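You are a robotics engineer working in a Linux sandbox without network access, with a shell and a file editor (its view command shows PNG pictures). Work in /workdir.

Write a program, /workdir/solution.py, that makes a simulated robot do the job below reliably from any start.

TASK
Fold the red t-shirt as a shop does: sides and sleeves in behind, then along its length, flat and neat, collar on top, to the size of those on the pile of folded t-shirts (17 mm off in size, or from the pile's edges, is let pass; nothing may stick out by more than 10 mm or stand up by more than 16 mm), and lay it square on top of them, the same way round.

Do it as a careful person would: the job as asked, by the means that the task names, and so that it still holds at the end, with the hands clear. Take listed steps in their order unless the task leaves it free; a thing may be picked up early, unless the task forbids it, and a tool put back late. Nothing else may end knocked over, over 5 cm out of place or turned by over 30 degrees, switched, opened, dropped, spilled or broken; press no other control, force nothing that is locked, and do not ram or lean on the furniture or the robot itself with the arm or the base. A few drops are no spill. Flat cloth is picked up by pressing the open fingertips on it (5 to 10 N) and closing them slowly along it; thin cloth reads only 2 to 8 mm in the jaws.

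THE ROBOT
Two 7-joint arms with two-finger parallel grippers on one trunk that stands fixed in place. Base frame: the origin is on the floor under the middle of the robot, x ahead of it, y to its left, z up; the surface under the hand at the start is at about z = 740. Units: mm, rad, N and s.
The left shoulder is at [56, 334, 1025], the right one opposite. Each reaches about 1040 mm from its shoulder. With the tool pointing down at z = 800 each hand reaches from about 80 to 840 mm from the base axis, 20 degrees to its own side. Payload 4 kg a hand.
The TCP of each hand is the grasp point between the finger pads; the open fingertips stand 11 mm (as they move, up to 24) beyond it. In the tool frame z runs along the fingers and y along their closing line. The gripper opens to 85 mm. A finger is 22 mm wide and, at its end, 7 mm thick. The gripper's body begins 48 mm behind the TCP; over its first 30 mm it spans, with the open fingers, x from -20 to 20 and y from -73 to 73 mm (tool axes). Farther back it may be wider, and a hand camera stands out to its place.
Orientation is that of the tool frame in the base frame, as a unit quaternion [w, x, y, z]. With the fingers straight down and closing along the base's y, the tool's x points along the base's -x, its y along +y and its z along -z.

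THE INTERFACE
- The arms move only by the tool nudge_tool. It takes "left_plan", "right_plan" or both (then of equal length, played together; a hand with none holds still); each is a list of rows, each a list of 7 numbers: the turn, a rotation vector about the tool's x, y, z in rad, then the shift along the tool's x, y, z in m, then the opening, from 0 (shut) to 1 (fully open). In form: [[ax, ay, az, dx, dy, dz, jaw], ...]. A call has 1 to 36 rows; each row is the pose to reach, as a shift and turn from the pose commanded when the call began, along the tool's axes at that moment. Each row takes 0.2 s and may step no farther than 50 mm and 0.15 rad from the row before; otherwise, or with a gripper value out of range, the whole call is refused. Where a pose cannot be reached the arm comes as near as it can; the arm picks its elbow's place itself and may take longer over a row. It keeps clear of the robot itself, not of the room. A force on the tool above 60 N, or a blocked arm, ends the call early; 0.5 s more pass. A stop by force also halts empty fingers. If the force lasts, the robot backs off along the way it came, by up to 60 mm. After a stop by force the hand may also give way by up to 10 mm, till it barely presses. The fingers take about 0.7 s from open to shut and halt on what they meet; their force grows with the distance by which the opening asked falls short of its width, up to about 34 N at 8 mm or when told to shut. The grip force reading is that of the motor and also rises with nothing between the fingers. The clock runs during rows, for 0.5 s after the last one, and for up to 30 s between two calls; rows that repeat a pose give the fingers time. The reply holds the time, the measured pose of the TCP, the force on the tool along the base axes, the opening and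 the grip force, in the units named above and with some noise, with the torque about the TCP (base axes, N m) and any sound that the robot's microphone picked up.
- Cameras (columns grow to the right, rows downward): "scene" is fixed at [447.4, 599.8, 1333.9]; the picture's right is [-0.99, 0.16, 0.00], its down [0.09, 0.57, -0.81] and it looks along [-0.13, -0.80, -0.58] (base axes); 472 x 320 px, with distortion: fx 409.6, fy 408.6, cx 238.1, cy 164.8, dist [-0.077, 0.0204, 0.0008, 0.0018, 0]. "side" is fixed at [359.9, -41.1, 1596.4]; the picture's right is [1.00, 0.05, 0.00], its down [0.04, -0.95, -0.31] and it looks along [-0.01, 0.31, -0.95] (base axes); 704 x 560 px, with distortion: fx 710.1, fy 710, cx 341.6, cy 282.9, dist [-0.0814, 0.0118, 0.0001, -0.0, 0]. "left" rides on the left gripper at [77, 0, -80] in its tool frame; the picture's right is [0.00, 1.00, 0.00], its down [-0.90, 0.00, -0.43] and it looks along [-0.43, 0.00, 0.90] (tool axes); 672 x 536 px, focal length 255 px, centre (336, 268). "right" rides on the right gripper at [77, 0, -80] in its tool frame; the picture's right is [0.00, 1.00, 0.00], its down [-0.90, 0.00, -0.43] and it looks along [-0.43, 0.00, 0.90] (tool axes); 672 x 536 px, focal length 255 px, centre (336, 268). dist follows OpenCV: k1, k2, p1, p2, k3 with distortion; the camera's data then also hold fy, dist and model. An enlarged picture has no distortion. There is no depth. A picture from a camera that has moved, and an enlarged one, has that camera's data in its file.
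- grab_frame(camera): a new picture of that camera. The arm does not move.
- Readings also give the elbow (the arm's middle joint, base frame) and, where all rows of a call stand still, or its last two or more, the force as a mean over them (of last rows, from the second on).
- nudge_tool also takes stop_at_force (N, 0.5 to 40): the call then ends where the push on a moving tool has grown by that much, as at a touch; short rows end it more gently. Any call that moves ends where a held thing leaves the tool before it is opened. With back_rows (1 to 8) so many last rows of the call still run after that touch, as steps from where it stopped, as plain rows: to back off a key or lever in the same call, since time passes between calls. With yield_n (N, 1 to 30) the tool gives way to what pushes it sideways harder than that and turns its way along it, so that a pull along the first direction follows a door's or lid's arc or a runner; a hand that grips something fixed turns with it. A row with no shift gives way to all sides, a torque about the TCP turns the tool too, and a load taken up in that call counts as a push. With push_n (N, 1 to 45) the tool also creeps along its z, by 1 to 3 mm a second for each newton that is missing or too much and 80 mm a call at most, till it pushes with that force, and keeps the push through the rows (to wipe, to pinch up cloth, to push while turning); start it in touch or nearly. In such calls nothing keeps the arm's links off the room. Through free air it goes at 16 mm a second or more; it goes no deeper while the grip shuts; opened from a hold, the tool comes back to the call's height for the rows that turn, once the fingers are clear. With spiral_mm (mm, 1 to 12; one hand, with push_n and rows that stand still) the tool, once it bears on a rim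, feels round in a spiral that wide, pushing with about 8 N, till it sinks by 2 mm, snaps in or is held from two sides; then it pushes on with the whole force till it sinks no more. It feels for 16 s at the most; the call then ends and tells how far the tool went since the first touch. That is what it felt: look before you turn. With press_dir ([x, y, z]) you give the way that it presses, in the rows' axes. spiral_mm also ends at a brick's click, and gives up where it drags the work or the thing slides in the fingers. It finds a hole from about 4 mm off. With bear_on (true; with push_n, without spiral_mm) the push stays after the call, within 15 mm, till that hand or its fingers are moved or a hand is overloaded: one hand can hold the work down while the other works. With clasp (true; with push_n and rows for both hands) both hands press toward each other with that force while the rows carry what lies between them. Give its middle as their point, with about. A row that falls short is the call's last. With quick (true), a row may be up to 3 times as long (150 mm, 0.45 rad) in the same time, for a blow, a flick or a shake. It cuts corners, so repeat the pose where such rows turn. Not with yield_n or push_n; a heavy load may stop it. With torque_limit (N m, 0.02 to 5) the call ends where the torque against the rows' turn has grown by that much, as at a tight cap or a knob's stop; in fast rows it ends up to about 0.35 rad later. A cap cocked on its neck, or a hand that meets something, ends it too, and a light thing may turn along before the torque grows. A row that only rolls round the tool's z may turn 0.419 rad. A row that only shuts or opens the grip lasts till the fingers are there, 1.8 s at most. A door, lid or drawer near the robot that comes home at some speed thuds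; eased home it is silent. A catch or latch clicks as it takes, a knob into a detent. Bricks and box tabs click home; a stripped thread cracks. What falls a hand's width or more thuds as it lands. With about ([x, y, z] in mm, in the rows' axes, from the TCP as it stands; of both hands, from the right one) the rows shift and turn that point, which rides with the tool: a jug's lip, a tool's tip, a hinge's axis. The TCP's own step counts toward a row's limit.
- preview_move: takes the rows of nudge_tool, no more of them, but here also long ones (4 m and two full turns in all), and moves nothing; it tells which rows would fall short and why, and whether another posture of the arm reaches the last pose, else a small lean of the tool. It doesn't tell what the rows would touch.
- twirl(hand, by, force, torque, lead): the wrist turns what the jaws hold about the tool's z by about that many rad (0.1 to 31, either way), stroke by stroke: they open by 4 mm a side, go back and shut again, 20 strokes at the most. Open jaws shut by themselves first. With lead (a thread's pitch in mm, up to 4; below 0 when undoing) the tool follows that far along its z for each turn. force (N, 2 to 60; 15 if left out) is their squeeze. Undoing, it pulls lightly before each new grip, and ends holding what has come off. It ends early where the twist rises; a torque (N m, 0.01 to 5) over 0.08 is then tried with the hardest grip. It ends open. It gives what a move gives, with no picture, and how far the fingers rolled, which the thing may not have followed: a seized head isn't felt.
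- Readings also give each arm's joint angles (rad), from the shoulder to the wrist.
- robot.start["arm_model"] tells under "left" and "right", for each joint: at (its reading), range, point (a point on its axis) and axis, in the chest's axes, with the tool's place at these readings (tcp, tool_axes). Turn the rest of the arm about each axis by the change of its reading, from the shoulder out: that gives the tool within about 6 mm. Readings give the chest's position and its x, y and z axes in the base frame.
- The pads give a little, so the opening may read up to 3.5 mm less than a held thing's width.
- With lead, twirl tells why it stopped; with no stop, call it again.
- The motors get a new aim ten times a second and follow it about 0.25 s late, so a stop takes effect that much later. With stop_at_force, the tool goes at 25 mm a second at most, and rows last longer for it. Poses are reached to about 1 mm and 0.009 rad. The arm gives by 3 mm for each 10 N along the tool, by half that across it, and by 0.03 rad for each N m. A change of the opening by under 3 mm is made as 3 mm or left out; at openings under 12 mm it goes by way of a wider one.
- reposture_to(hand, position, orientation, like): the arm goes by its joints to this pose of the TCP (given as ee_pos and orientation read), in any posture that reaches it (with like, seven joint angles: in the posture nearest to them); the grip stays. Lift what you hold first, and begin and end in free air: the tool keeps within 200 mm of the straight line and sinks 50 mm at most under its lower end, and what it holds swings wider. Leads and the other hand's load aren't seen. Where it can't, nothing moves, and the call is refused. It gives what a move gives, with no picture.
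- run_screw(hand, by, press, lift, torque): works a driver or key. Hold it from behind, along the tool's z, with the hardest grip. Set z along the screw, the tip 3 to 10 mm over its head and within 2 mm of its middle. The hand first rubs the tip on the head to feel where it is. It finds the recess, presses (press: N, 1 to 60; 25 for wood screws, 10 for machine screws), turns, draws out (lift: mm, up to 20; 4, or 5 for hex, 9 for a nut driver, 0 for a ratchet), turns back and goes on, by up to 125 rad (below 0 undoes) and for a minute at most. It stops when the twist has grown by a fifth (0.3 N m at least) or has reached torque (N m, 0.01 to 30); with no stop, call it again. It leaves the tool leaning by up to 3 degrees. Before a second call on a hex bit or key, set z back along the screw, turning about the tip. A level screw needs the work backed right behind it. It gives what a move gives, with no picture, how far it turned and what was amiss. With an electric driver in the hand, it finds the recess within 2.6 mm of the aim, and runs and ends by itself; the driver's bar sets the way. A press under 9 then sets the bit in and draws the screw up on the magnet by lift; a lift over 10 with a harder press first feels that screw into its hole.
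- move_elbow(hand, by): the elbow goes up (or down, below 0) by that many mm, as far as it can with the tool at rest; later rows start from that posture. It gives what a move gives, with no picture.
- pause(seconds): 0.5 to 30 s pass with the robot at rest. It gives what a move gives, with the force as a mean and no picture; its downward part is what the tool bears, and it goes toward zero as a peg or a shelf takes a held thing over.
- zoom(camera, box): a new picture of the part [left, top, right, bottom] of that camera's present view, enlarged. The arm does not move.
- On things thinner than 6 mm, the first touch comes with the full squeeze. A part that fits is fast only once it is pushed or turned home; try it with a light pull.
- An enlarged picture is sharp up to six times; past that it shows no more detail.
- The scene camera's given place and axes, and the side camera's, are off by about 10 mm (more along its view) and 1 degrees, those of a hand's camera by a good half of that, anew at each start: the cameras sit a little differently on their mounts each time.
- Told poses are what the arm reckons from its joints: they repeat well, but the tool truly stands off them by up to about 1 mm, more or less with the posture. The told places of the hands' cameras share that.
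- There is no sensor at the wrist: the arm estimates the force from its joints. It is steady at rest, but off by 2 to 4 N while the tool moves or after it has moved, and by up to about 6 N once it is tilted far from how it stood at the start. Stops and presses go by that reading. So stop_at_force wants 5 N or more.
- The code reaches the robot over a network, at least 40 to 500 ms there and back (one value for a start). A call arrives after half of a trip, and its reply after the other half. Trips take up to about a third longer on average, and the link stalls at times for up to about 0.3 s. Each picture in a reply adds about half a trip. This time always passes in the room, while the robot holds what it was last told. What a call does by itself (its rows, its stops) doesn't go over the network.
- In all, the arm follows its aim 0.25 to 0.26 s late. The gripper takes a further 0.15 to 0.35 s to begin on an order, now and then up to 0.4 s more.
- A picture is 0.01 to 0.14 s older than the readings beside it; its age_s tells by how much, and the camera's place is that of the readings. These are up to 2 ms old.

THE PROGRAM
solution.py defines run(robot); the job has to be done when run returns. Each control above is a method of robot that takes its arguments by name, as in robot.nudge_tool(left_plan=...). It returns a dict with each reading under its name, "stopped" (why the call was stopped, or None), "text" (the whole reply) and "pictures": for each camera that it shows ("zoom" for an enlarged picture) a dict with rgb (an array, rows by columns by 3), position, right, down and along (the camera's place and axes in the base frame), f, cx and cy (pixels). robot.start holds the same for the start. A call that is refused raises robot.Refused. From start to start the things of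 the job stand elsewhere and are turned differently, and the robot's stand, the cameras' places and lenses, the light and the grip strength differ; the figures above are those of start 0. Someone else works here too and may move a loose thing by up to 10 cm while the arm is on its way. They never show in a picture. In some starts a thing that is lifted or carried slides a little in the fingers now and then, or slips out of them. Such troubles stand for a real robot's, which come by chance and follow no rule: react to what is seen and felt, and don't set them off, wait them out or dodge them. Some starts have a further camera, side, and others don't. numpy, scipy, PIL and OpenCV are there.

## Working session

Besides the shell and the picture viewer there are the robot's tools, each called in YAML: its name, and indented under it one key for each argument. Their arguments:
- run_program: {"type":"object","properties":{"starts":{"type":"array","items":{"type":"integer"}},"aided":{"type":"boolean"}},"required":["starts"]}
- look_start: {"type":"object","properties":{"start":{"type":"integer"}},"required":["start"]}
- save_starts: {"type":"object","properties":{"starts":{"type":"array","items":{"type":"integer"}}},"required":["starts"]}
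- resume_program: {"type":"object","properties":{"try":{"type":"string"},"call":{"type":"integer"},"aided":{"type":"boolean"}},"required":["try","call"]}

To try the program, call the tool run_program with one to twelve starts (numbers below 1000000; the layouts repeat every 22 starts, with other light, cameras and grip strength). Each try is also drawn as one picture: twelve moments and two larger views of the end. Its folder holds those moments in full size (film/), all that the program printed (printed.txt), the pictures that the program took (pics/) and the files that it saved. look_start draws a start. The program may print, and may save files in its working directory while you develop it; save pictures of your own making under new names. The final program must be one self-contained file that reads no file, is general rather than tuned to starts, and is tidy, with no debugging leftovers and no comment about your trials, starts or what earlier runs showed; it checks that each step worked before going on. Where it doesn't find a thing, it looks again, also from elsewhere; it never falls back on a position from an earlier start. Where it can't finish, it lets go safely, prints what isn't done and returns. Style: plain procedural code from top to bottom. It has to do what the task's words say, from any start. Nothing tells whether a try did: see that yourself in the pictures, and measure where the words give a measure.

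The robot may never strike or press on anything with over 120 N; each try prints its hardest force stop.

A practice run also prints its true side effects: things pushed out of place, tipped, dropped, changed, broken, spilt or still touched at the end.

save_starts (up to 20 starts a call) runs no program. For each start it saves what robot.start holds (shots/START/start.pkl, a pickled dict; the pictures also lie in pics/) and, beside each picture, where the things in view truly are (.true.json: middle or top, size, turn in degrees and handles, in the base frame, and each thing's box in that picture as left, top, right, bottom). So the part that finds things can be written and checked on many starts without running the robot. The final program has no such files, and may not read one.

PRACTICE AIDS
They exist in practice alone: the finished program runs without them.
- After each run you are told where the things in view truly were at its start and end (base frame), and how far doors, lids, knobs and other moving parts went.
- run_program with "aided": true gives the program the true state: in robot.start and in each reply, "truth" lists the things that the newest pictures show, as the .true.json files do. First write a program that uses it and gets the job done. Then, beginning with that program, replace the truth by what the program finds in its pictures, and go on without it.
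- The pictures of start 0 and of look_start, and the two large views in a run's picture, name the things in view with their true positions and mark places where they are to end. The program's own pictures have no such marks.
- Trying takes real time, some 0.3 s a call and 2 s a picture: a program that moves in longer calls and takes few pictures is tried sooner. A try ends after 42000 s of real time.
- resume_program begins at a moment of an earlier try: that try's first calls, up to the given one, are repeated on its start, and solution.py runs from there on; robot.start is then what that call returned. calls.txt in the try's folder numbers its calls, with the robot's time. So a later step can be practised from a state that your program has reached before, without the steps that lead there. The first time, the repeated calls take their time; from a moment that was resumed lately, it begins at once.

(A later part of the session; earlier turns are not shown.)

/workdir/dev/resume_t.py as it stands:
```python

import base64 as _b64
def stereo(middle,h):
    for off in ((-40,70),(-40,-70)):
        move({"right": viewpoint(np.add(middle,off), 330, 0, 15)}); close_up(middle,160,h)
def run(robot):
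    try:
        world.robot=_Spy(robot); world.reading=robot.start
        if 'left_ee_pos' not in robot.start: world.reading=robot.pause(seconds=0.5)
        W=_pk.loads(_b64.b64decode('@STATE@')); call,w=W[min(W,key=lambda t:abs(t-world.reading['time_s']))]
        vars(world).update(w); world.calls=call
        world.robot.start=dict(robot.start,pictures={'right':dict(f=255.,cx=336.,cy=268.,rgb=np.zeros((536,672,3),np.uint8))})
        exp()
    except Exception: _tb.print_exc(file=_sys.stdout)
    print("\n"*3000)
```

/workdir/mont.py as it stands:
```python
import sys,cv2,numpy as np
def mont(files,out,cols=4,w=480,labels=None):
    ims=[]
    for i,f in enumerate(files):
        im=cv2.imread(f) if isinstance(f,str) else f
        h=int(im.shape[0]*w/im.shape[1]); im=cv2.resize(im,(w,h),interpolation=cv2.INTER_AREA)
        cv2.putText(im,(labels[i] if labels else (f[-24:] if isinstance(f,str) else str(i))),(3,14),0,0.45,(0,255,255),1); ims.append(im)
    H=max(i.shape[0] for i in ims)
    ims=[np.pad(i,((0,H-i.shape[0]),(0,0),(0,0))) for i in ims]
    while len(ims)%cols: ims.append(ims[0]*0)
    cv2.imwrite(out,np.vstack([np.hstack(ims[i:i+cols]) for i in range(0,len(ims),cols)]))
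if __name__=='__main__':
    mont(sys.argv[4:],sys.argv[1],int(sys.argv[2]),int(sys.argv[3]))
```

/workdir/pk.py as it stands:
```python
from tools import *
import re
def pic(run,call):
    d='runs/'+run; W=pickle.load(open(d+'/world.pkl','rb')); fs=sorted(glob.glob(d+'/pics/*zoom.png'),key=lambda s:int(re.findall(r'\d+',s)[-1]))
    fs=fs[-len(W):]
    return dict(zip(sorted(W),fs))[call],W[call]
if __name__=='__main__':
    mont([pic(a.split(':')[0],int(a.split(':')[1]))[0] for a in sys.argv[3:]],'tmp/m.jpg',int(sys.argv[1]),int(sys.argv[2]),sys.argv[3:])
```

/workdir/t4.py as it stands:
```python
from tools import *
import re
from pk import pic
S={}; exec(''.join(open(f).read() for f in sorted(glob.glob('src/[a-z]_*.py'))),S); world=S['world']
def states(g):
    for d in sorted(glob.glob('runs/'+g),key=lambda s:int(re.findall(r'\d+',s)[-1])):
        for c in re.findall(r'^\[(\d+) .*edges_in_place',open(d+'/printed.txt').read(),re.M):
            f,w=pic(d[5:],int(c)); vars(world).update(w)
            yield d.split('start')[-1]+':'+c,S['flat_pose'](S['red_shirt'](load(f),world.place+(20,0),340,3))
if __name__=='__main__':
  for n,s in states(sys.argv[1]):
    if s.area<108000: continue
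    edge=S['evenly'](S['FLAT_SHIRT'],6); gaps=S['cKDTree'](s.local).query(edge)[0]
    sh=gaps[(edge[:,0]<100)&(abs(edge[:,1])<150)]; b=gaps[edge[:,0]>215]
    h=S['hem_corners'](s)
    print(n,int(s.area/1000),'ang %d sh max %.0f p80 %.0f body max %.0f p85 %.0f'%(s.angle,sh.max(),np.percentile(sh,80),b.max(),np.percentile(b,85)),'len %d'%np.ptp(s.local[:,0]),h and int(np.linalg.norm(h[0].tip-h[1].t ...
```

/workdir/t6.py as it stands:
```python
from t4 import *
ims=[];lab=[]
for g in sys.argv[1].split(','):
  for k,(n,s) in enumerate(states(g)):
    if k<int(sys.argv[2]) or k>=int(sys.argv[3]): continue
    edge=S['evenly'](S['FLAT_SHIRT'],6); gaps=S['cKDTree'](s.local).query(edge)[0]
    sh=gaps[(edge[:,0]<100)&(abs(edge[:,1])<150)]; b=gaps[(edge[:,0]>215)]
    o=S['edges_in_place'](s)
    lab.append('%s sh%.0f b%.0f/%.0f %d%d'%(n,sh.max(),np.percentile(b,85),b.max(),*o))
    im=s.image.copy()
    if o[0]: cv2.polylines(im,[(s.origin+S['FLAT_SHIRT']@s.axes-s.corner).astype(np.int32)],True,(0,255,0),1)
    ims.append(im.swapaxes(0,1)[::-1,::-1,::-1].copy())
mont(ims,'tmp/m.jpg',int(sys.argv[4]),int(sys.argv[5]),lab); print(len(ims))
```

View /workdir/tmp/m1.jpg

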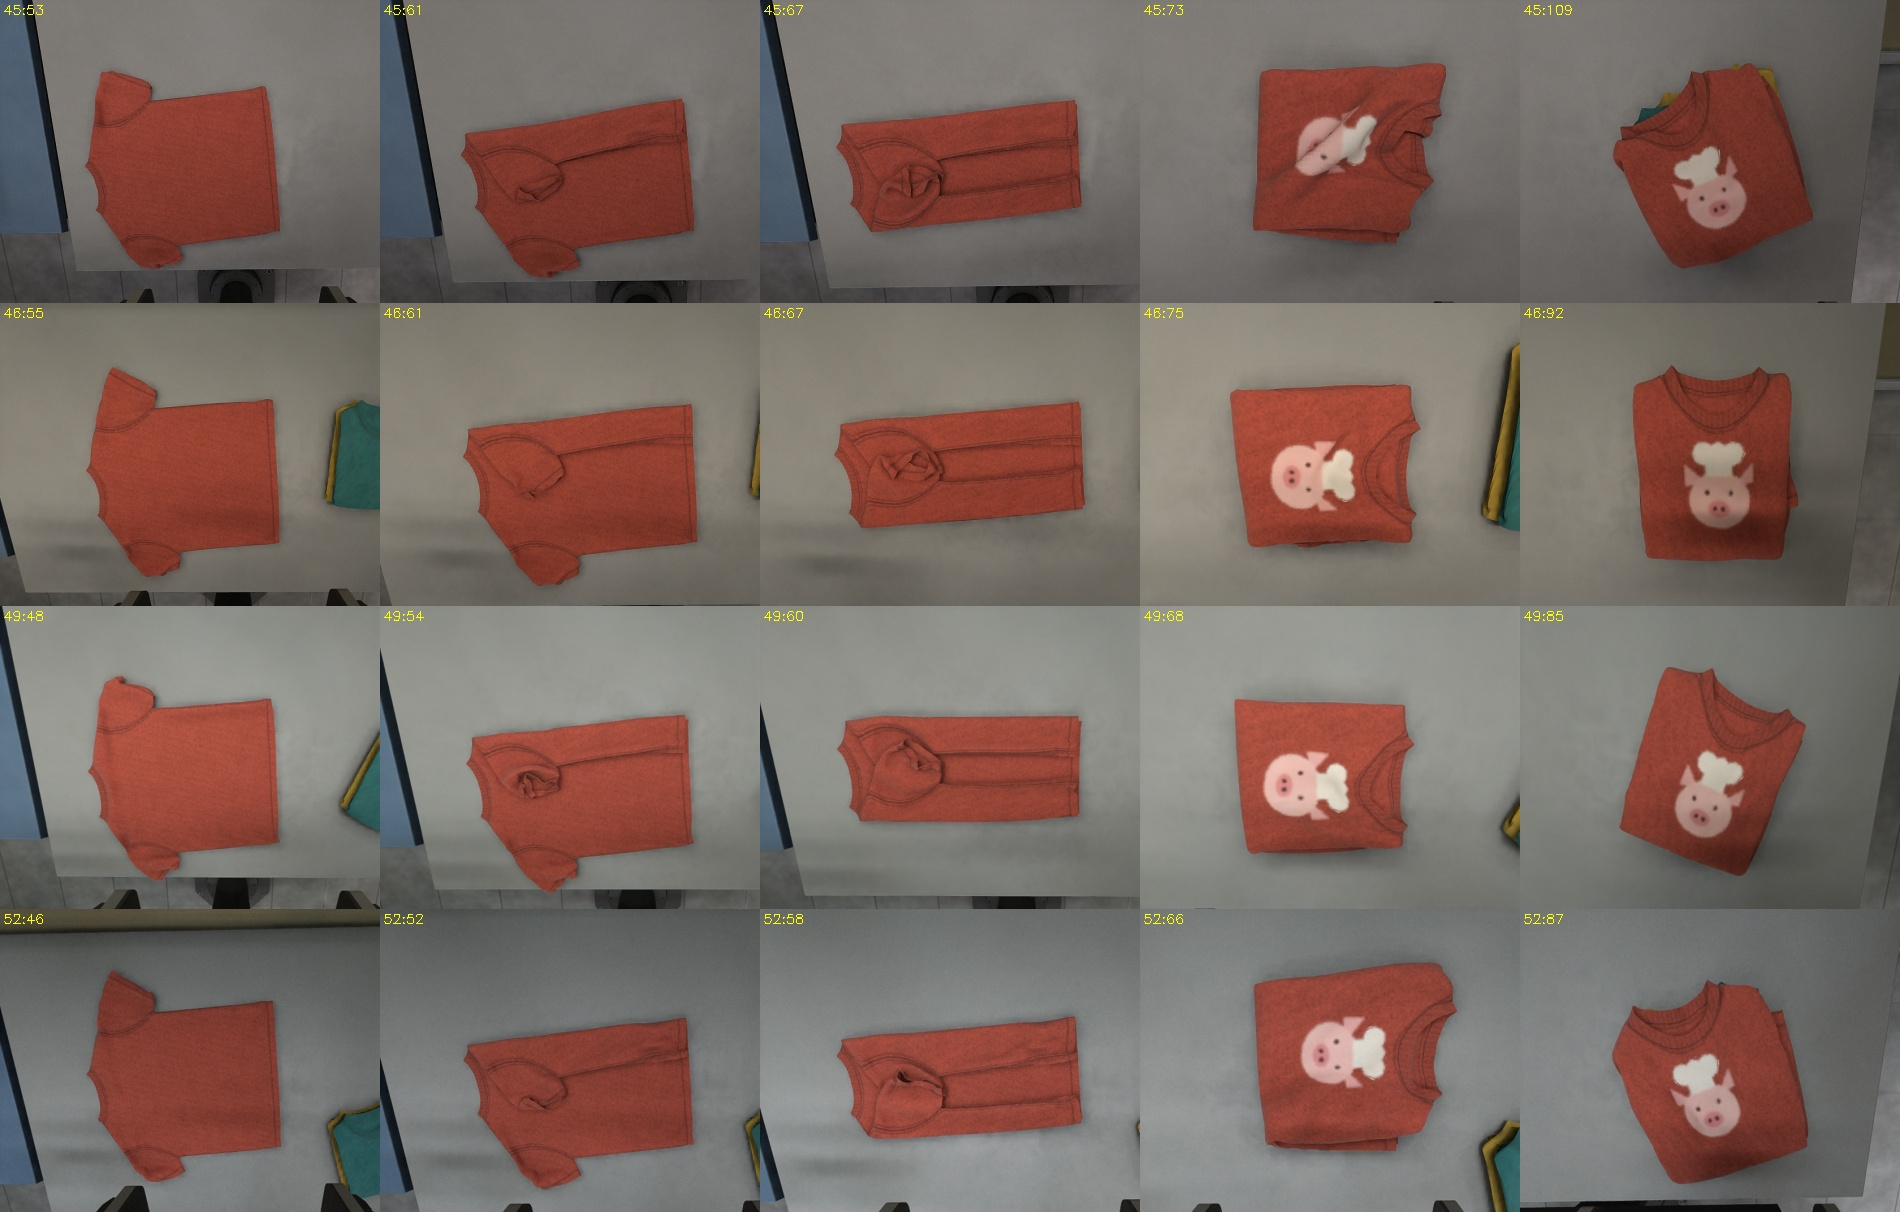

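View /workdir/tmp/m.jpg

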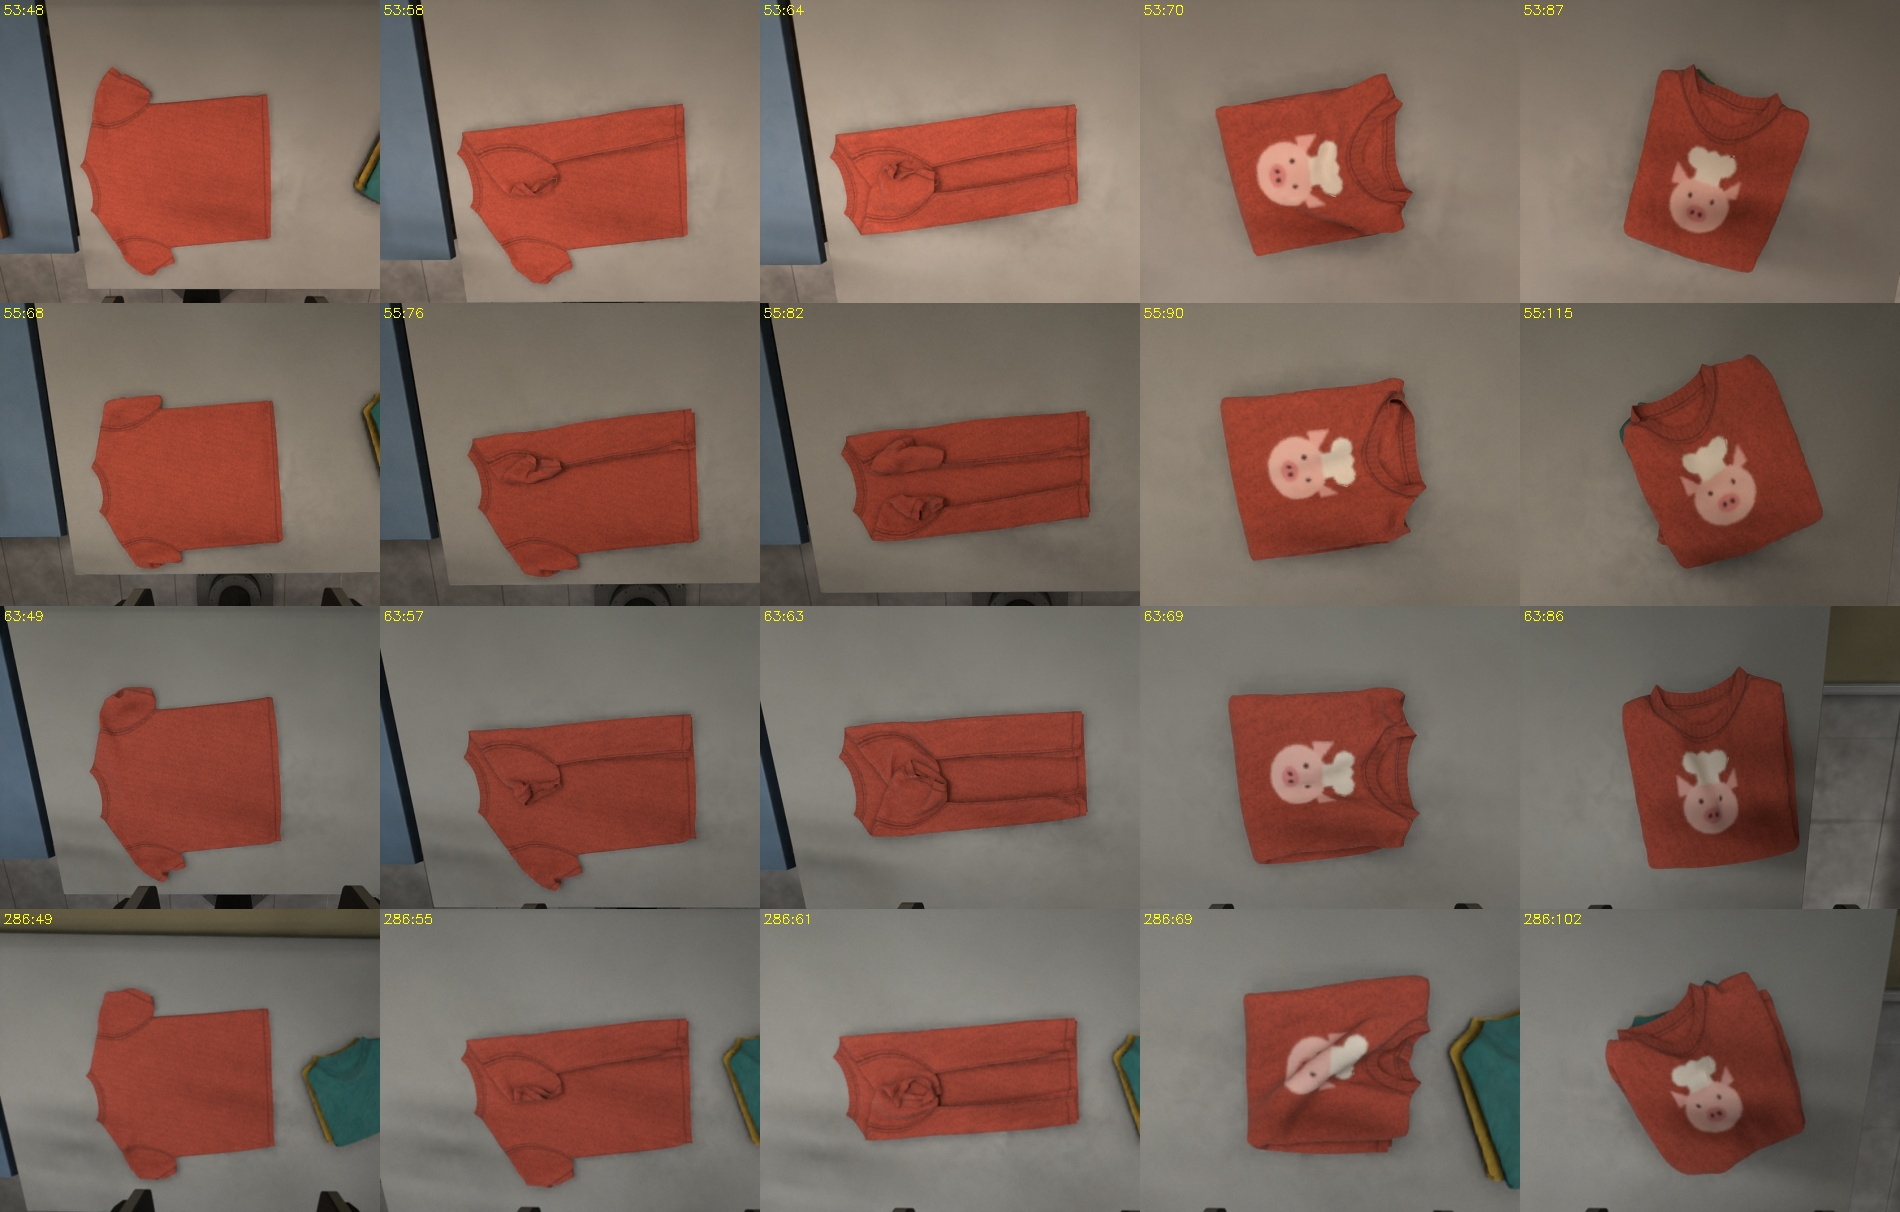

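```bash
cd /workdir && for s in 45 286 52 46 49 53 63 55; do echo == $s; grep -B4 -A4 '\] fold_length' runs/036_start$s/printed.txt | grep -v 'FAULT\|fold_length\|lay_on' | sed 's/\.0//g; s/, /,/g' | cut -c1-230; done; grep -A3 NOTE runs/036_start48/printed.txt | cut -c1-600; grep -B3 NOTE runs/036_start57/printed.txt | cut -c1-600
```

```text
== 45
[61 222s r1959] first [87.3,94.5]
[63 230s r2007]   pinch ('l',[371,177],3.2,5.1) ('r',[468,-103],2.6,4.2)
[67 241s r2126]   truth [[634,-103,755],[569,-102,755],[562,209,762],[546,223,757]] [576,314,742] open 0.6 top 777 corners [[469,289],[514,-117],[695,-99],[663,312]]
[67 241s r2126] sides [[100,97,94,92,90,89,88,87,86,84],[95,95,95,97,99,100,101,102,103,102]] [195,192,190,189,189,190,189,190,189,186]
[69 253s r2247]   pinch ('l',[645,299],3.8,3.4) ('r',[484,283],3.2,4.7)
[73 265s r2402]   truth [[627,-121,750],[560,-104,753],[551,-44,757],[673,-41,750]] [632,-133,742] open 0.3 top 786 corners [[503,-106],[706,-147],[703,58],[524,77]]
[73 265s r2402]   find_packet [609.8,-35.2] -92.2 [231.7,212.9] w [190,204,211]
== 286
[55 182s r1778] first [86.9,91.2]
[57 190s r1823]   pinch ('l',[317,173],2.4,6.5) ('r',[417,-110],2.4,6.2)
[61 201s r1940]   truth [[588,-109,750],[507,-115,752],[506,210,770],[514,218,758]] [517,310,742] open 0.6 top 779 corners [[420,288],[456,-122],[635,-109],[598,313]]
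[61 201s r1940] sides [[86,87,85,84,85,85,85,85,85,84],[102,103,102,102,103,104,104,105,104,102]] [188,190,187,187,188,189,189,190,189,186]
[63 212s r2085]   pinch ('l',[586,292],4,4.4) ('r',[433,278],2.4,4.6)
[69 227s r2246]   truth [[579,-114,750],[500,-110,749],[490,-54,754],[618,-37,750]] [562,-125,763] open 0.3 top 788 corners [[460,73],[446,-111],[655,-139],[631,66]]
[69 227s r2246]   find_packet [547.4,-34.9] -86.2 [236.8,209.5] w [188,204,201]
== 52
[52 168s r1580] first [82.3,83.8]
[54 175s r1619]   pinch ('l',[323,177],3.3,0.6) ('r',[416,-102],2.2,1.3)
[58 185s r1735]   truth [[580,-104,759],[503,-106,754],[541,211,765],[510,217,753]] [534,313,742] open 0.5 top 779 corners [[436,295],[453,-118],[638,-101],[612,313]]
[58 185s r1735] sides [[86,86,84,82,80,79,78,78,73,76],[96,100,101,103,105,107,109,110,110,109]] [182,186,185,185,186,186,186,187,184,185]
[62 203s r1965]   pinch ('l',[589,291],5.2,4.3) ('r',[442,281],3.7,2.9)
[66 214s r2171]   truth [[570,-114,750],[492,-108,750],[489,-34,755],[532,-105,745]] [569,-155,748] open 0.3 top 786 corners [[459,61],[477,-144],[662,-153],[645,62]]
[66 214s r2171]   find_packet [551.6,-53.6] -86 [243.5,216.4] w [196,210,194]
== 46
[61 188s r1739] first [102.9,105.6]
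[63 196s r1786]   pinch ('l',[315,176],2.7,6.6) ('r',[409,-107],2.4,4.4)
[67 207s r1907]   truth [[590,-111,751],[537,-111,757],[545,216,770],[506,214,756]] [516,308,742] open 0.5 top 772 corners [[437,300],[467,-121],[647,-106],[616,305]]
[67 207s r1907] sides [[103,104,102,100,100,99,98,98,98,97],[82,82,83,84,85,85,86,86,86,85]] [185,186,185,184,185,185,184,184,183,182]
[71 225s r2131]   pinch ('l',[601,297],3.2,5.9) ('r',[451,285],4.3,6.1)
[75 236s r2255]   truth [[594,-105,749],[537,-102,755],[466,4,752],[523,-46,752]] [551,-123,742] open 0.3 top 777 corners [[465,80],[466,-126],[649,-119],[643,85]]
[75 236s r2255]   find_packet [556.6,-23.1] -87.7 [225.7,192.8] w [189,188,189]
== 49
[54 175s r1643] first [91.6,92.1]
[56 186s r1768]   pinch ('l',[314,175],4.4,4.9) ('r',[418,-102],3.6,3.9)
[60 196s r1891]   truth [[587,-105,750],[536,-111,758],[590,200,763],[543,207,748]] [539,309,742] open 0.5 top 783 corners [[461,301],[471,-118],[645,-108],[637,300]]
[60 196s r1891] sides [[110,112,109,103,100,96,92,90,86,82],[66,70,74,78,82,85,88,90,90,90]] [176,182,183,181,182,181,181,180,176,172]
[64 215s r2112]   pinch ('l',[624,286],2,4.7) ('r',[483,285],4.4,7.9)
[68 226s r2253]   truth [[585,-98,749],[532,-108,750],[526,-1,755],[542,-25,763]] [546,-119,745] open 0.3 top 779 corners [[465,83],[471,-122],[638,-112],[643,85]]
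[68 226s r2253]   find_packet [553.3,-17] -89.6 [216.7,187.1] w [187,183,174]
== 53
[58 196s r1683] first [89.5,94.3]
[60 204s r1726]   pinch ('l',[305,113],2.7,4.2) ('r',[414,-166],3.1,3)
[64 214s r1856]   truth [[587,-170,751],[532,-168,755],[541,154,768],[489,149,757]] [507,250,742] open 0.5 top 773 corners [[414,227],[477,-185],[640,-162],[594,252]]
[64 214s r1856] sides [[77,77,78,78,79,80,81,82,82,81],[104,105,105,103,102,100,98,96,93,90]] [181,183,182,180,180,180,179,177,175,170]
[66 226s r2007]   pinch ('l',[574,238],2.7,4.8) ('r',[428,217],4.8,3.6)
[70 238s r2159]   truth [[585,-158,752],[531,-159,752],[504,-87,749],[517,-91,760]] [567,-171,746] open 0.3 top 779 corners [[439,11],[478,-185],[650,-150],[613,43]]
[70 238s r2159]   find_packet [544.3,-76.7] -79.6 [223.5,189.6] w [188,182,187]
== 63
[57 173s r1576] first [92.1,86.2]
[59 185s r1699]   pinch ('l',[307,172],2.4,7.2) ('r',[416,-106],4.4,2.1)
[63 197s r1815]   truth [[578,-109,758],[500,-115,756],[541,203,754],[493,221,752]] [515,308,742] open 0.6 top 777 corners [[427,291],[460,-126],[640,-108],[615,306]]
[63 197s r1815] sides [[98,99,96,92,92,90,88,87,84,80],[100,102,102,103,104,105,105,106,106,105]] [198,201,198,195,195,195,194,192,189,185]
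[65 204s r1893]   pinch ('l',[602,290],4.8,7.2) ('r',[439,279],4.4,3.4)
[69 216s r2058]   truth [[574,-97,756],[497,-107,749],[465,-25,752],[602,-21,749]] [548,-129,742] open 0.3 top 775 corners [[429,68],[455,-124],[633,-114],[633,83]]
[69 216s r2058]   find_packet [540.4,-25.3] -85.4 [229.6,209.9] w [208,202,194]
== 55
[76 245s r2331] first [85.2,96.6]
[78 252s r2368]   pinch ('l',[384,169],3.4,9.7) ('r',[453,-116],2.3,2.3)
[82 264s r2490]   truth [[624,-121,752],[559,-121,754],[517,187,759],[629,203,755]] [566,299,742] open 0.6 top 781 corners [[459,278],[501,-131],[684,-118],[644,301]]
[82 264s r2490] sides [[83,85,83,83,86,87,87,86,85,84],[109,110,109,108,107,107,106,103,101,99]] [192,195,192,192,193,194,193,189,186,183]
[86 279s r2618]   pinch ('l',[627,284],3.4,4.4) ('r',[470,266],4.2,3.3)
[90 291s r2766]   truth [[621,-110,751],[553,-109,748],[520,-69,749],[654,-21,749]] [619,-142,763] open 0.3 top 779 corners [[477,59],[515,-143],[684,-125],[670,76]]
[90 291s r2766]   find_packet [585.3,-41.4] -82.8 [239.9,199.7] w [198,195,190]
[68 227s r2159]   NOTE ['right hand out of reach, approached as far as the arm can: row 22 (row 22: joint 6, 7 at its end (1 is at the shoulder); short by 17.0 mm and 0.087 rad)'] [400.2, 379.8, 1023.4] [473.5, -24.8, 1191.8] [1.0, 0.4, 1.6, 1.8, 2.7, -1.3, -2.5] [1.3, 0.8, 2.0, 0.9, 2.1, -2.1, -3.1]
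[71 236s r2162]   NOTE ['right hand out of reach, approached as far as the arm can: row 1 (row 1: joint 6, 7 at its end (1 is at the shoulder); short by 18.0 mm and 0.087 rad)'] [400.1, 380.4, 1024.5] [473.0, -25.4, 1191.6] [0.7, 0.2, 1.0, 1.8, 3.0, -1.2, -2.8] [1.3, 0.8, 2.0, 1.0, 2.1, -2.0, -3.1]
[74 240s r2164]   NOTE ['right hand out of reach, approached as far as the arm can: row 1 (row 1: joint 6, 7 at its end (1 is at the shoulder); short by 18.0 mm and 0.087 rad)'] [400.2, 380.3, 1023.8] [472.5, -25.7, 1191.8] [0.7, 0.2, 1.0, 1.8, 3.0, -1.2, -2.8] [1.3, 0.8, 2.0, 1.0, 2.1, -2.0, -3.1]
Not right yet: an arm fell short
Not done: the red shirt isn't folded on the pile as it should be: an arm fell short

[62 207s r1952]   truth [[777, -80, 748], [466, -120, 742], [352, 194, 757], [803, 246, 741]] [566.0, 312.0, 742.0] open 1.0 top 762.0 corners [[346, 200], [465, -123], [777, -80], [794, 265]]
[62 207s r1952]   edges_in_place True True True area 146302.0 print 0.0 [570.8, 325.8] -83.8 [239, 233]
[64 219s r2070]   pinch ('l', [806.0, 225.0], 2.0, 3.2) ('r', [759.0, -67.0], 3.2, 5.0)
[67 224s r2166]   NOTE ['right hand out of reach, approached as far as the arm can: row 22 (row 22: joint 6, 7 at its end (1 is at the shoulder); short by 12.0 mm and 0.07 rad)'] [399.9, 379.7, 1023.9] [486.9, -23.6, 1192.1] [1.0, 0.4, 1.5, 1.8, 2.8, -1.3, -2.5] [1.3, 0.9, 2.1, 1.0, 2.0, -2.0, -3.1]
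[70 234s r2168]   NOTE ['right hand out of reach, approached as far as the arm can: row 1 (row 1: joint 6, 7 at its end (1 is at the shoulder); short by 13.0 mm and 0.07 rad)'] [400.1, 380.0, 1024.0] [486.0, -23.4, 1193.1] [0.9, 0.2, 1.3, 1.8, 2.9, -1.3, -2.7] [1.3, 0.9, 2.1, 1.0, 2.0, -2.0, -3.1]
[73 237s r2171]   NOTE ['right hand out of reach, approached as far as the arm can: row 1 (row 1: joint 6, 7 at its end (1 is at the shoulder); short by 12.0 mm and 0.07 rad)'] [399.8, 380.0, 1023.8] [486.1, -23.5, 1192.8] [0.9, 0.2, 1.2, 1.8, 3.0, -1.2, -2.8] [1.3, 0.9, 2.1, 1.0, 2.0, -2.0, -3.1]
```

```bash
cd /workdir && python3 pk.py 4 480 036_start{45:73,286:69,52:66,53:70,55:90,63:69,46:75,49:68}; cat rs.py; ls dev; cat l4.sh
```

```text
# rs.py DEVFILE RUN:CALL... : build solution.py that resumes with the saved world and runs dev/DEVFILE.py's exp()
import sys,pickle,base64,os
W={}
for a in sys.argv[2:]:
    run,call=a.split(':'); call=int(call)
    t=[float(l.split()[1]) for l in open(f'runs/{run}/calls.txt') if l.split()[0]==str(call)][0]
    W[t]=(call,pickle.load(open(f'runs/{run}/world.pkl','rb'))[call])
src=open('dev/resume_t.py').read().replace('@STATE@',base64.b64encode(pickle.dumps(W)).decode())+'\n'+open(f'dev/{sys.argv[1]}.py').read()
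open('dev/_r.py','w').write(src); os.system('./mk.sh _r')
_r.py
e1.py
e10.py
e11.py
e2.py
e3.py
e4.py
e5.py
e6.py
e7.py
e8.py
e9.py
f1.py
f2.py
f3.py
f4.py
g1.py
hooks.py
lib0.py
lib1.py
piles.json
resume_t.py
s1.py
vis0.py
#!/bin/bash
# l4.sh N cols w skip: newest N runs: text + montage
date; fs=""
for d in $(ls -d runs/* | sort -V | tail -$1); do echo $d; grep -v -e '^$' -e find_pile -e '~~~' $d/printed.txt | sed -e 's/\.0\b//g' -e 's/, /,/g' -e 's/ corners.*//' -e 's/open [0-9.]* //' | uniq -f3 | cut -c1-220; fs="$fs $(ls $d/pics/*zoom.png | tail -n +${4:-1})"; done
python3 mont.py tmp/m.jpg $2 $3 $fs
```

View /workdir/tmp/m.jpg

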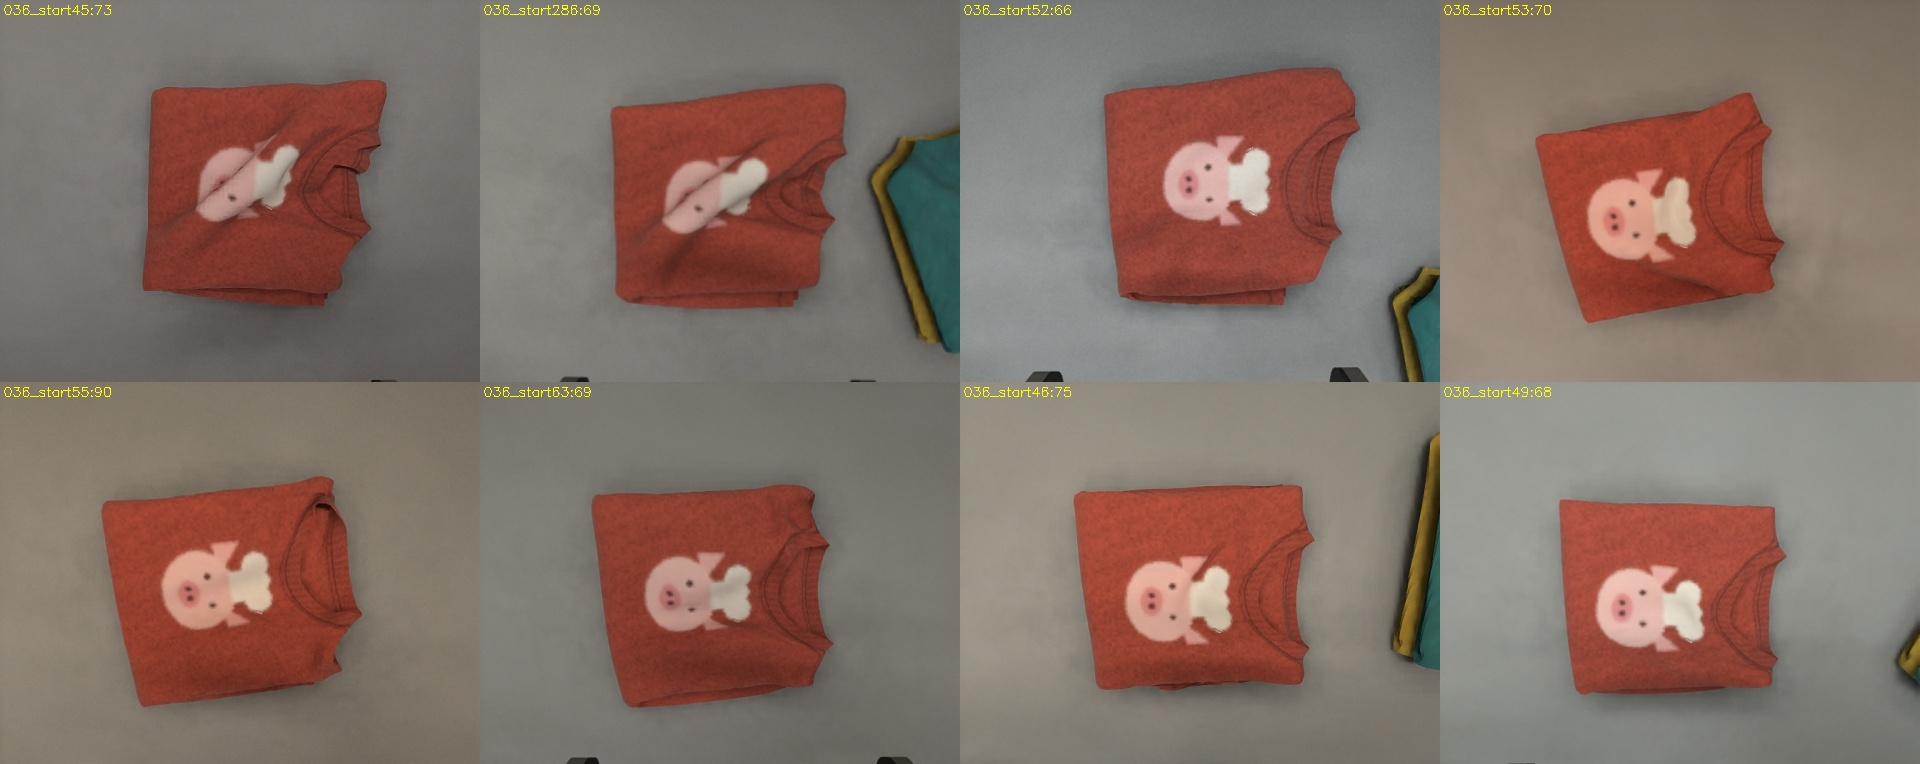

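```bash
cd /workdir && for f in f1 f2 f3 f4; do echo "## $f"; cut -c1-170 dev/$f.py | head -24; done; cat dev/resume_t.py; grep -n "def .*fold\|def .*flip" dev/e*.py dev/lib*.py | cut -c1-150
```

```text
## f1
def exp():
    pile=world.pile
    packet=folded_shape(find_shirt(world.place+(0,110),190,14).outline)
    axes=frame(nearest_turn(packet.angle,-85,90))
    local=(packet.outline-packet.middle)@axes.T
    edges=[sign*(reach_at(local,1,sign,local[:,0].min()+50)-20) for sign in (1,-1)]
    top=local[:,0].min()
    spots=[packet.middle+np.array([top+48,edge])@axes for edge in edges]
    _log(top,edges,[reach_at(local,0,-1,e) for e in edges])
    way,final=toward(pile.angle),pile.angle+90
    middle,across,span=pinch_abreast(*spots,axes[0],final,jaw=1.0,height=0,spread=5)
    end=pile.middle+(pile.size[0]/2-40)*way
    path=[abreast(middle+ahead*axes[0],height,across,span,spread=5) for ahead,height in ((30,100),(80,200),(90,280))]
    path+=[abreast((middle+90*axes[0])*(1-share)+(end-190*way)*share,280,across+(final-across)*share,span,spread=5) for share in np.linspace(0,1,9)[1:]]
    path+=[abreast(end-back*way,height,final,span,-lean*way,5) for back,height,lean in ((215,275,0),(215,270,0),(212,235,0),(185,200,0),(90,130,5),(20,72,15),(0,52,20))]
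    peek(130,0); carry(both(path[:2]),35); peek(); carry(both(path[2:3]),35); peek(); carry(both(path[3:]),35)
    _log([world.reading[h+'_gripper_width'] for h in HANDS])
    release(jaw=0.5)
    lies_square()
    stereo(pile.middle,60)
## f2
LEVEL=100
def exp():
    pile=world.pile
    packet=folded_shape(find_shirt(world.place+(0,110),190,14).outline)
    axes=frame(nearest_turn(packet.angle,-85,90))
    local=(packet.outline-packet.middle)@axes.T
    top=local[:,0].min()
    edges=[sign*(reach_at(local,1,sign,top+LEVEL)-12) for sign in (1,-1)]
    l,r=[packet.middle+np.array([top+LEVEL,edge])@axes for edge in edges]
    middle,span,across=(l+r)/2,np.linalg.norm(l-r),heading(l-r)
    world.grip_yaw=dict.fromkeys(HANDS,-90)
    pinch({h:changed(s,jaw=0.45) for h,s in abreast(middle,-1,across,span,spread=18).items()},{h:-SIDE[h]*toward(across) for h in HANDS})
    peek(150,0)
    carry(both([abreast(middle,60,across,span,spread=18)]),20); peek(150,30)
    carry(both([abreast(middle,130,across,span,spread=18)]),20); peek(150,50)
    carry(both([abreast(middle,130,across,span-30,spread=18)]),20); peek(150,50)
    carry(both([abreast(middle,130,across,span,spread=18),abreast(middle,8,across,span,spread=18)]),20)
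    release(jaw=0.35)
    find_shirt(world.place+(0,110),190,14)
## f3
def J(): _log('J',np.array(world.reading['left_joint angles']),np.array(world.reading['right_joint angles']),[world.reading[h+'_gripper_width'] for h in HANDS])
def take_sides(packet,grip):
    axes=frame(nearest_turn(packet.angle,-85,90))
    local=(packet.outline-packet.middle)@axes.T
    edges=[sign*(reach_at(local,1,sign,0)-12) for sign in (1,-1)]
    l,r=[packet.middle+np.array([0,edge])@axes for edge in edges]
    middle,span,across=(l+r)/2,np.linalg.norm(l-r),heading(l-r)
    world.grip_yaw=grip
    pinch({h:changed(s,jaw=0.45) for h,s in abreast(middle,-1,across,span,spread=18).items()},{h:-SIDE[h]*toward(across) for h in HANDS})
    return middle,span,across
def exp():
    pile=world.pile
    packet=folded_shape(find_shirt(world.place+(0,110),190,14).outline)
    middle,span,across=take_sides(packet,dict(left=90,right=-90))
    J()
    m=np.array([520,0])
    carry(both([abreast(middle,100,across,span,spread=18),abreast(m,160,40,span,spread=40),abreast(m,170,75,span+4,spread=90)]),30); J(); peek(170,20)
    for a in (60,120,180):
        world.grip_yaw=dict(left=90-a,right=-90+a)
        carry(both([abreast(m,170,75,span+4,spread=90)]),100 ); 
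        if a!=60 or 1: J(); peek(170,20)
    carry(both([abreast(m,160,40,span,spread=40),abreast(world.place,90,5,span,spread=18),abreast(world.place,8,5,span,spread=18)]),[30,30,15]); J()
    release(jaw=0.35)
    packet=folded_shape(find_shirt(world.place,190,14).outline); _log(packet.size)
## f4
def exp():
    packet=folded_shape(find_shirt(world.place+(0,110),190,14).outline)
    axes=frame(nearest_turn(packet.angle,-85,90))
    path=[]
    for t,s in [(92,65),(92,22),(92,-22),(92,-65)]:
        p=waypoint(packet.middle+np.array([t,s])@axes,8,-85,jaw=0.35)
        path+=[changed(p,40),p,p,changed(p,40)]
    move({'right':[changed(path[0],80)]},120)
    move({'right':path})
    find_shirt(packet.middle,190,14)
    stereo(packet.middle,20)

import base64 as _b64
def stereo(middle,h):
    for off in ((-40,70),(-40,-70)):
        move({"right": viewpoint(np.add(middle,off), 330, 0, 15)}); close_up(middle,160,h)
def run(robot):
    try:
        world.robot=_Spy(robot); world.reading=robot.start
        if 'left_ee_pos' not in robot.start: world.reading=robot.pause(seconds=0.5)
        W=_pk.loads(_b64.b64decode('@STATE@')); call,w=W[min(W,key=lambda t:abs(t-world.reading['time_s']))]
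        vars(world).update(w); world.calls=call
        world.robot.start=dict(robot.start,pictures={'right':dict(f=255.,cx=336.,cy=268.,rgb=np.zeros((536,672,3),np.uint8))})
        exp()
    except Exception: _tb.print_exc(file=_sys.stdout)
    print("\n"*3000)
dev/e5.py:1:def fold1(h,a,b,yaw=0,j=0.4,endlean=0,zend=775,k=0.85):
dev/e6.py:1:def fold2(j=0.4,k=0.85,**w):
dev/lib0.py:136:def foldpath(a,b,yaw,l0,l1,k=0.85,zend=10,n=10,z0=767,extra=None):
```

```bash
cd /workdir && sed -i 's/%d%d.%(n/%d%d%d'"'"'%(n/' t6.py && python3 t6.py 036_start62,036_start48,036_start57,036_start55 0 9 8 240; grep -v truth runs/036_start36/printed.txt | head -14 | cut -c1-200; tail -n +1 runs/036_start45/printed.txt | grep -v '^$' | tail -12 | cut -c1-200
```

```text
27
[14 31s r25]   camera_correction [69, 75, 98, 68, 114, 158] [2.57, 0.37]
[18 38s r31]   find_pile [496.0, -726.9] -24.6 [228.7, 188.9] [530.0, -154.5] 254.0 891.0 97.0
[18 38s r31]   survey layout 14 variant 2 err [-1.0, 0.1] 0.4
[22 44s r36] fetch
[24 54s r206]   pinch ('r', [509.0, -289.0], 5.6, 12.2)
Taking hold anew: the cloth slipped out
[35 72s r267] fetch
[37 83s r459]   pinch ('r', [509.0, -287.0], 6.9, 15.0)
Taking hold anew: the cloth slipped out
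[48 102s r519] fetch
[50 109s r633]   pinch ('r', [516.0, -273.0], 4.3, 13.5)
Taking hold anew: the cloth slipped out
[61 126s r684] fetch
[63 136s r912]   pinch ('r', [518.0, -268.0], 7.9, 12.1)
[111 372s r3123]   truth [[612, -411, 783], [686, -487, 788], [651, -518, 804], [568, -475, 791]] [688.0, -406.0, 783.0] open 0.3 top 818.0 corners [[487, -418], [550, -596], [734, -509], [670, -352]]
[113 374s r3125]   truth [[612, -411, 783], [686, -487, 788], [651, -518, 804], [568, -475, 791]] [688.0, -406.0, 783.0] open 0.3 top 818.0 corners [[487, -418], [550, -596], [734, -509], [670, -352]]
[113 374s r3125] relief 25664 24.0 36
Not right yet: it doesn't lie square on the pile
Not done: the red shirt isn't folded on the pile as it should be: it doesn't lie square on the pile
[113 374s r3125] slide_pile
[116 388s r3154]   truth [[630, -456, 783], [702, -535, 788], [666, -565, 804], [585, -519, 791]] [707.0, -454.0, 783.0] open 0.3 top 818.0 corners [[505, -460], [562, -639], [749, -559], [661, -386]]
[118 390s r3156]   truth [[630, -456, 783], [702, -535, 788], [666, -565, 804], [585, -519, 791]] [707.0, -454.0, 783.0] open 0.3 top 818.0 corners [[505, -460], [562, -639], [749, -559], [661, -386]]
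[120 395s r3159]   truth [[630, -456, 783], [702, -535, 788], [666, -565, 804], [585, -519, 791]] [707.0, -454.0, 783.0] open 0.3 top 818.0 corners [[505, -460], [562, -639], [749, -559], [661, -386]]
[122 399s r3162]   truth [[630, -456, 783], [702, -535, 788], [666, -565, 804], [585, -519, 791]] [707.0, -454.0, 783.0] open 0.3 top 818.0 corners [[505, -460], [562, -639], [749, -559], [661, -386]]
[124 404s r3166]   truth [[630, -456, 783], [702, -535, 788], [666, -565, 804], [585, -519, 791]] [707.0, -454.0, 783.0] open 0.3 top 818.0 corners [[505, -460], [562, -639], [749, -559], [661, -386]]
Not done: the pile can't be found
```

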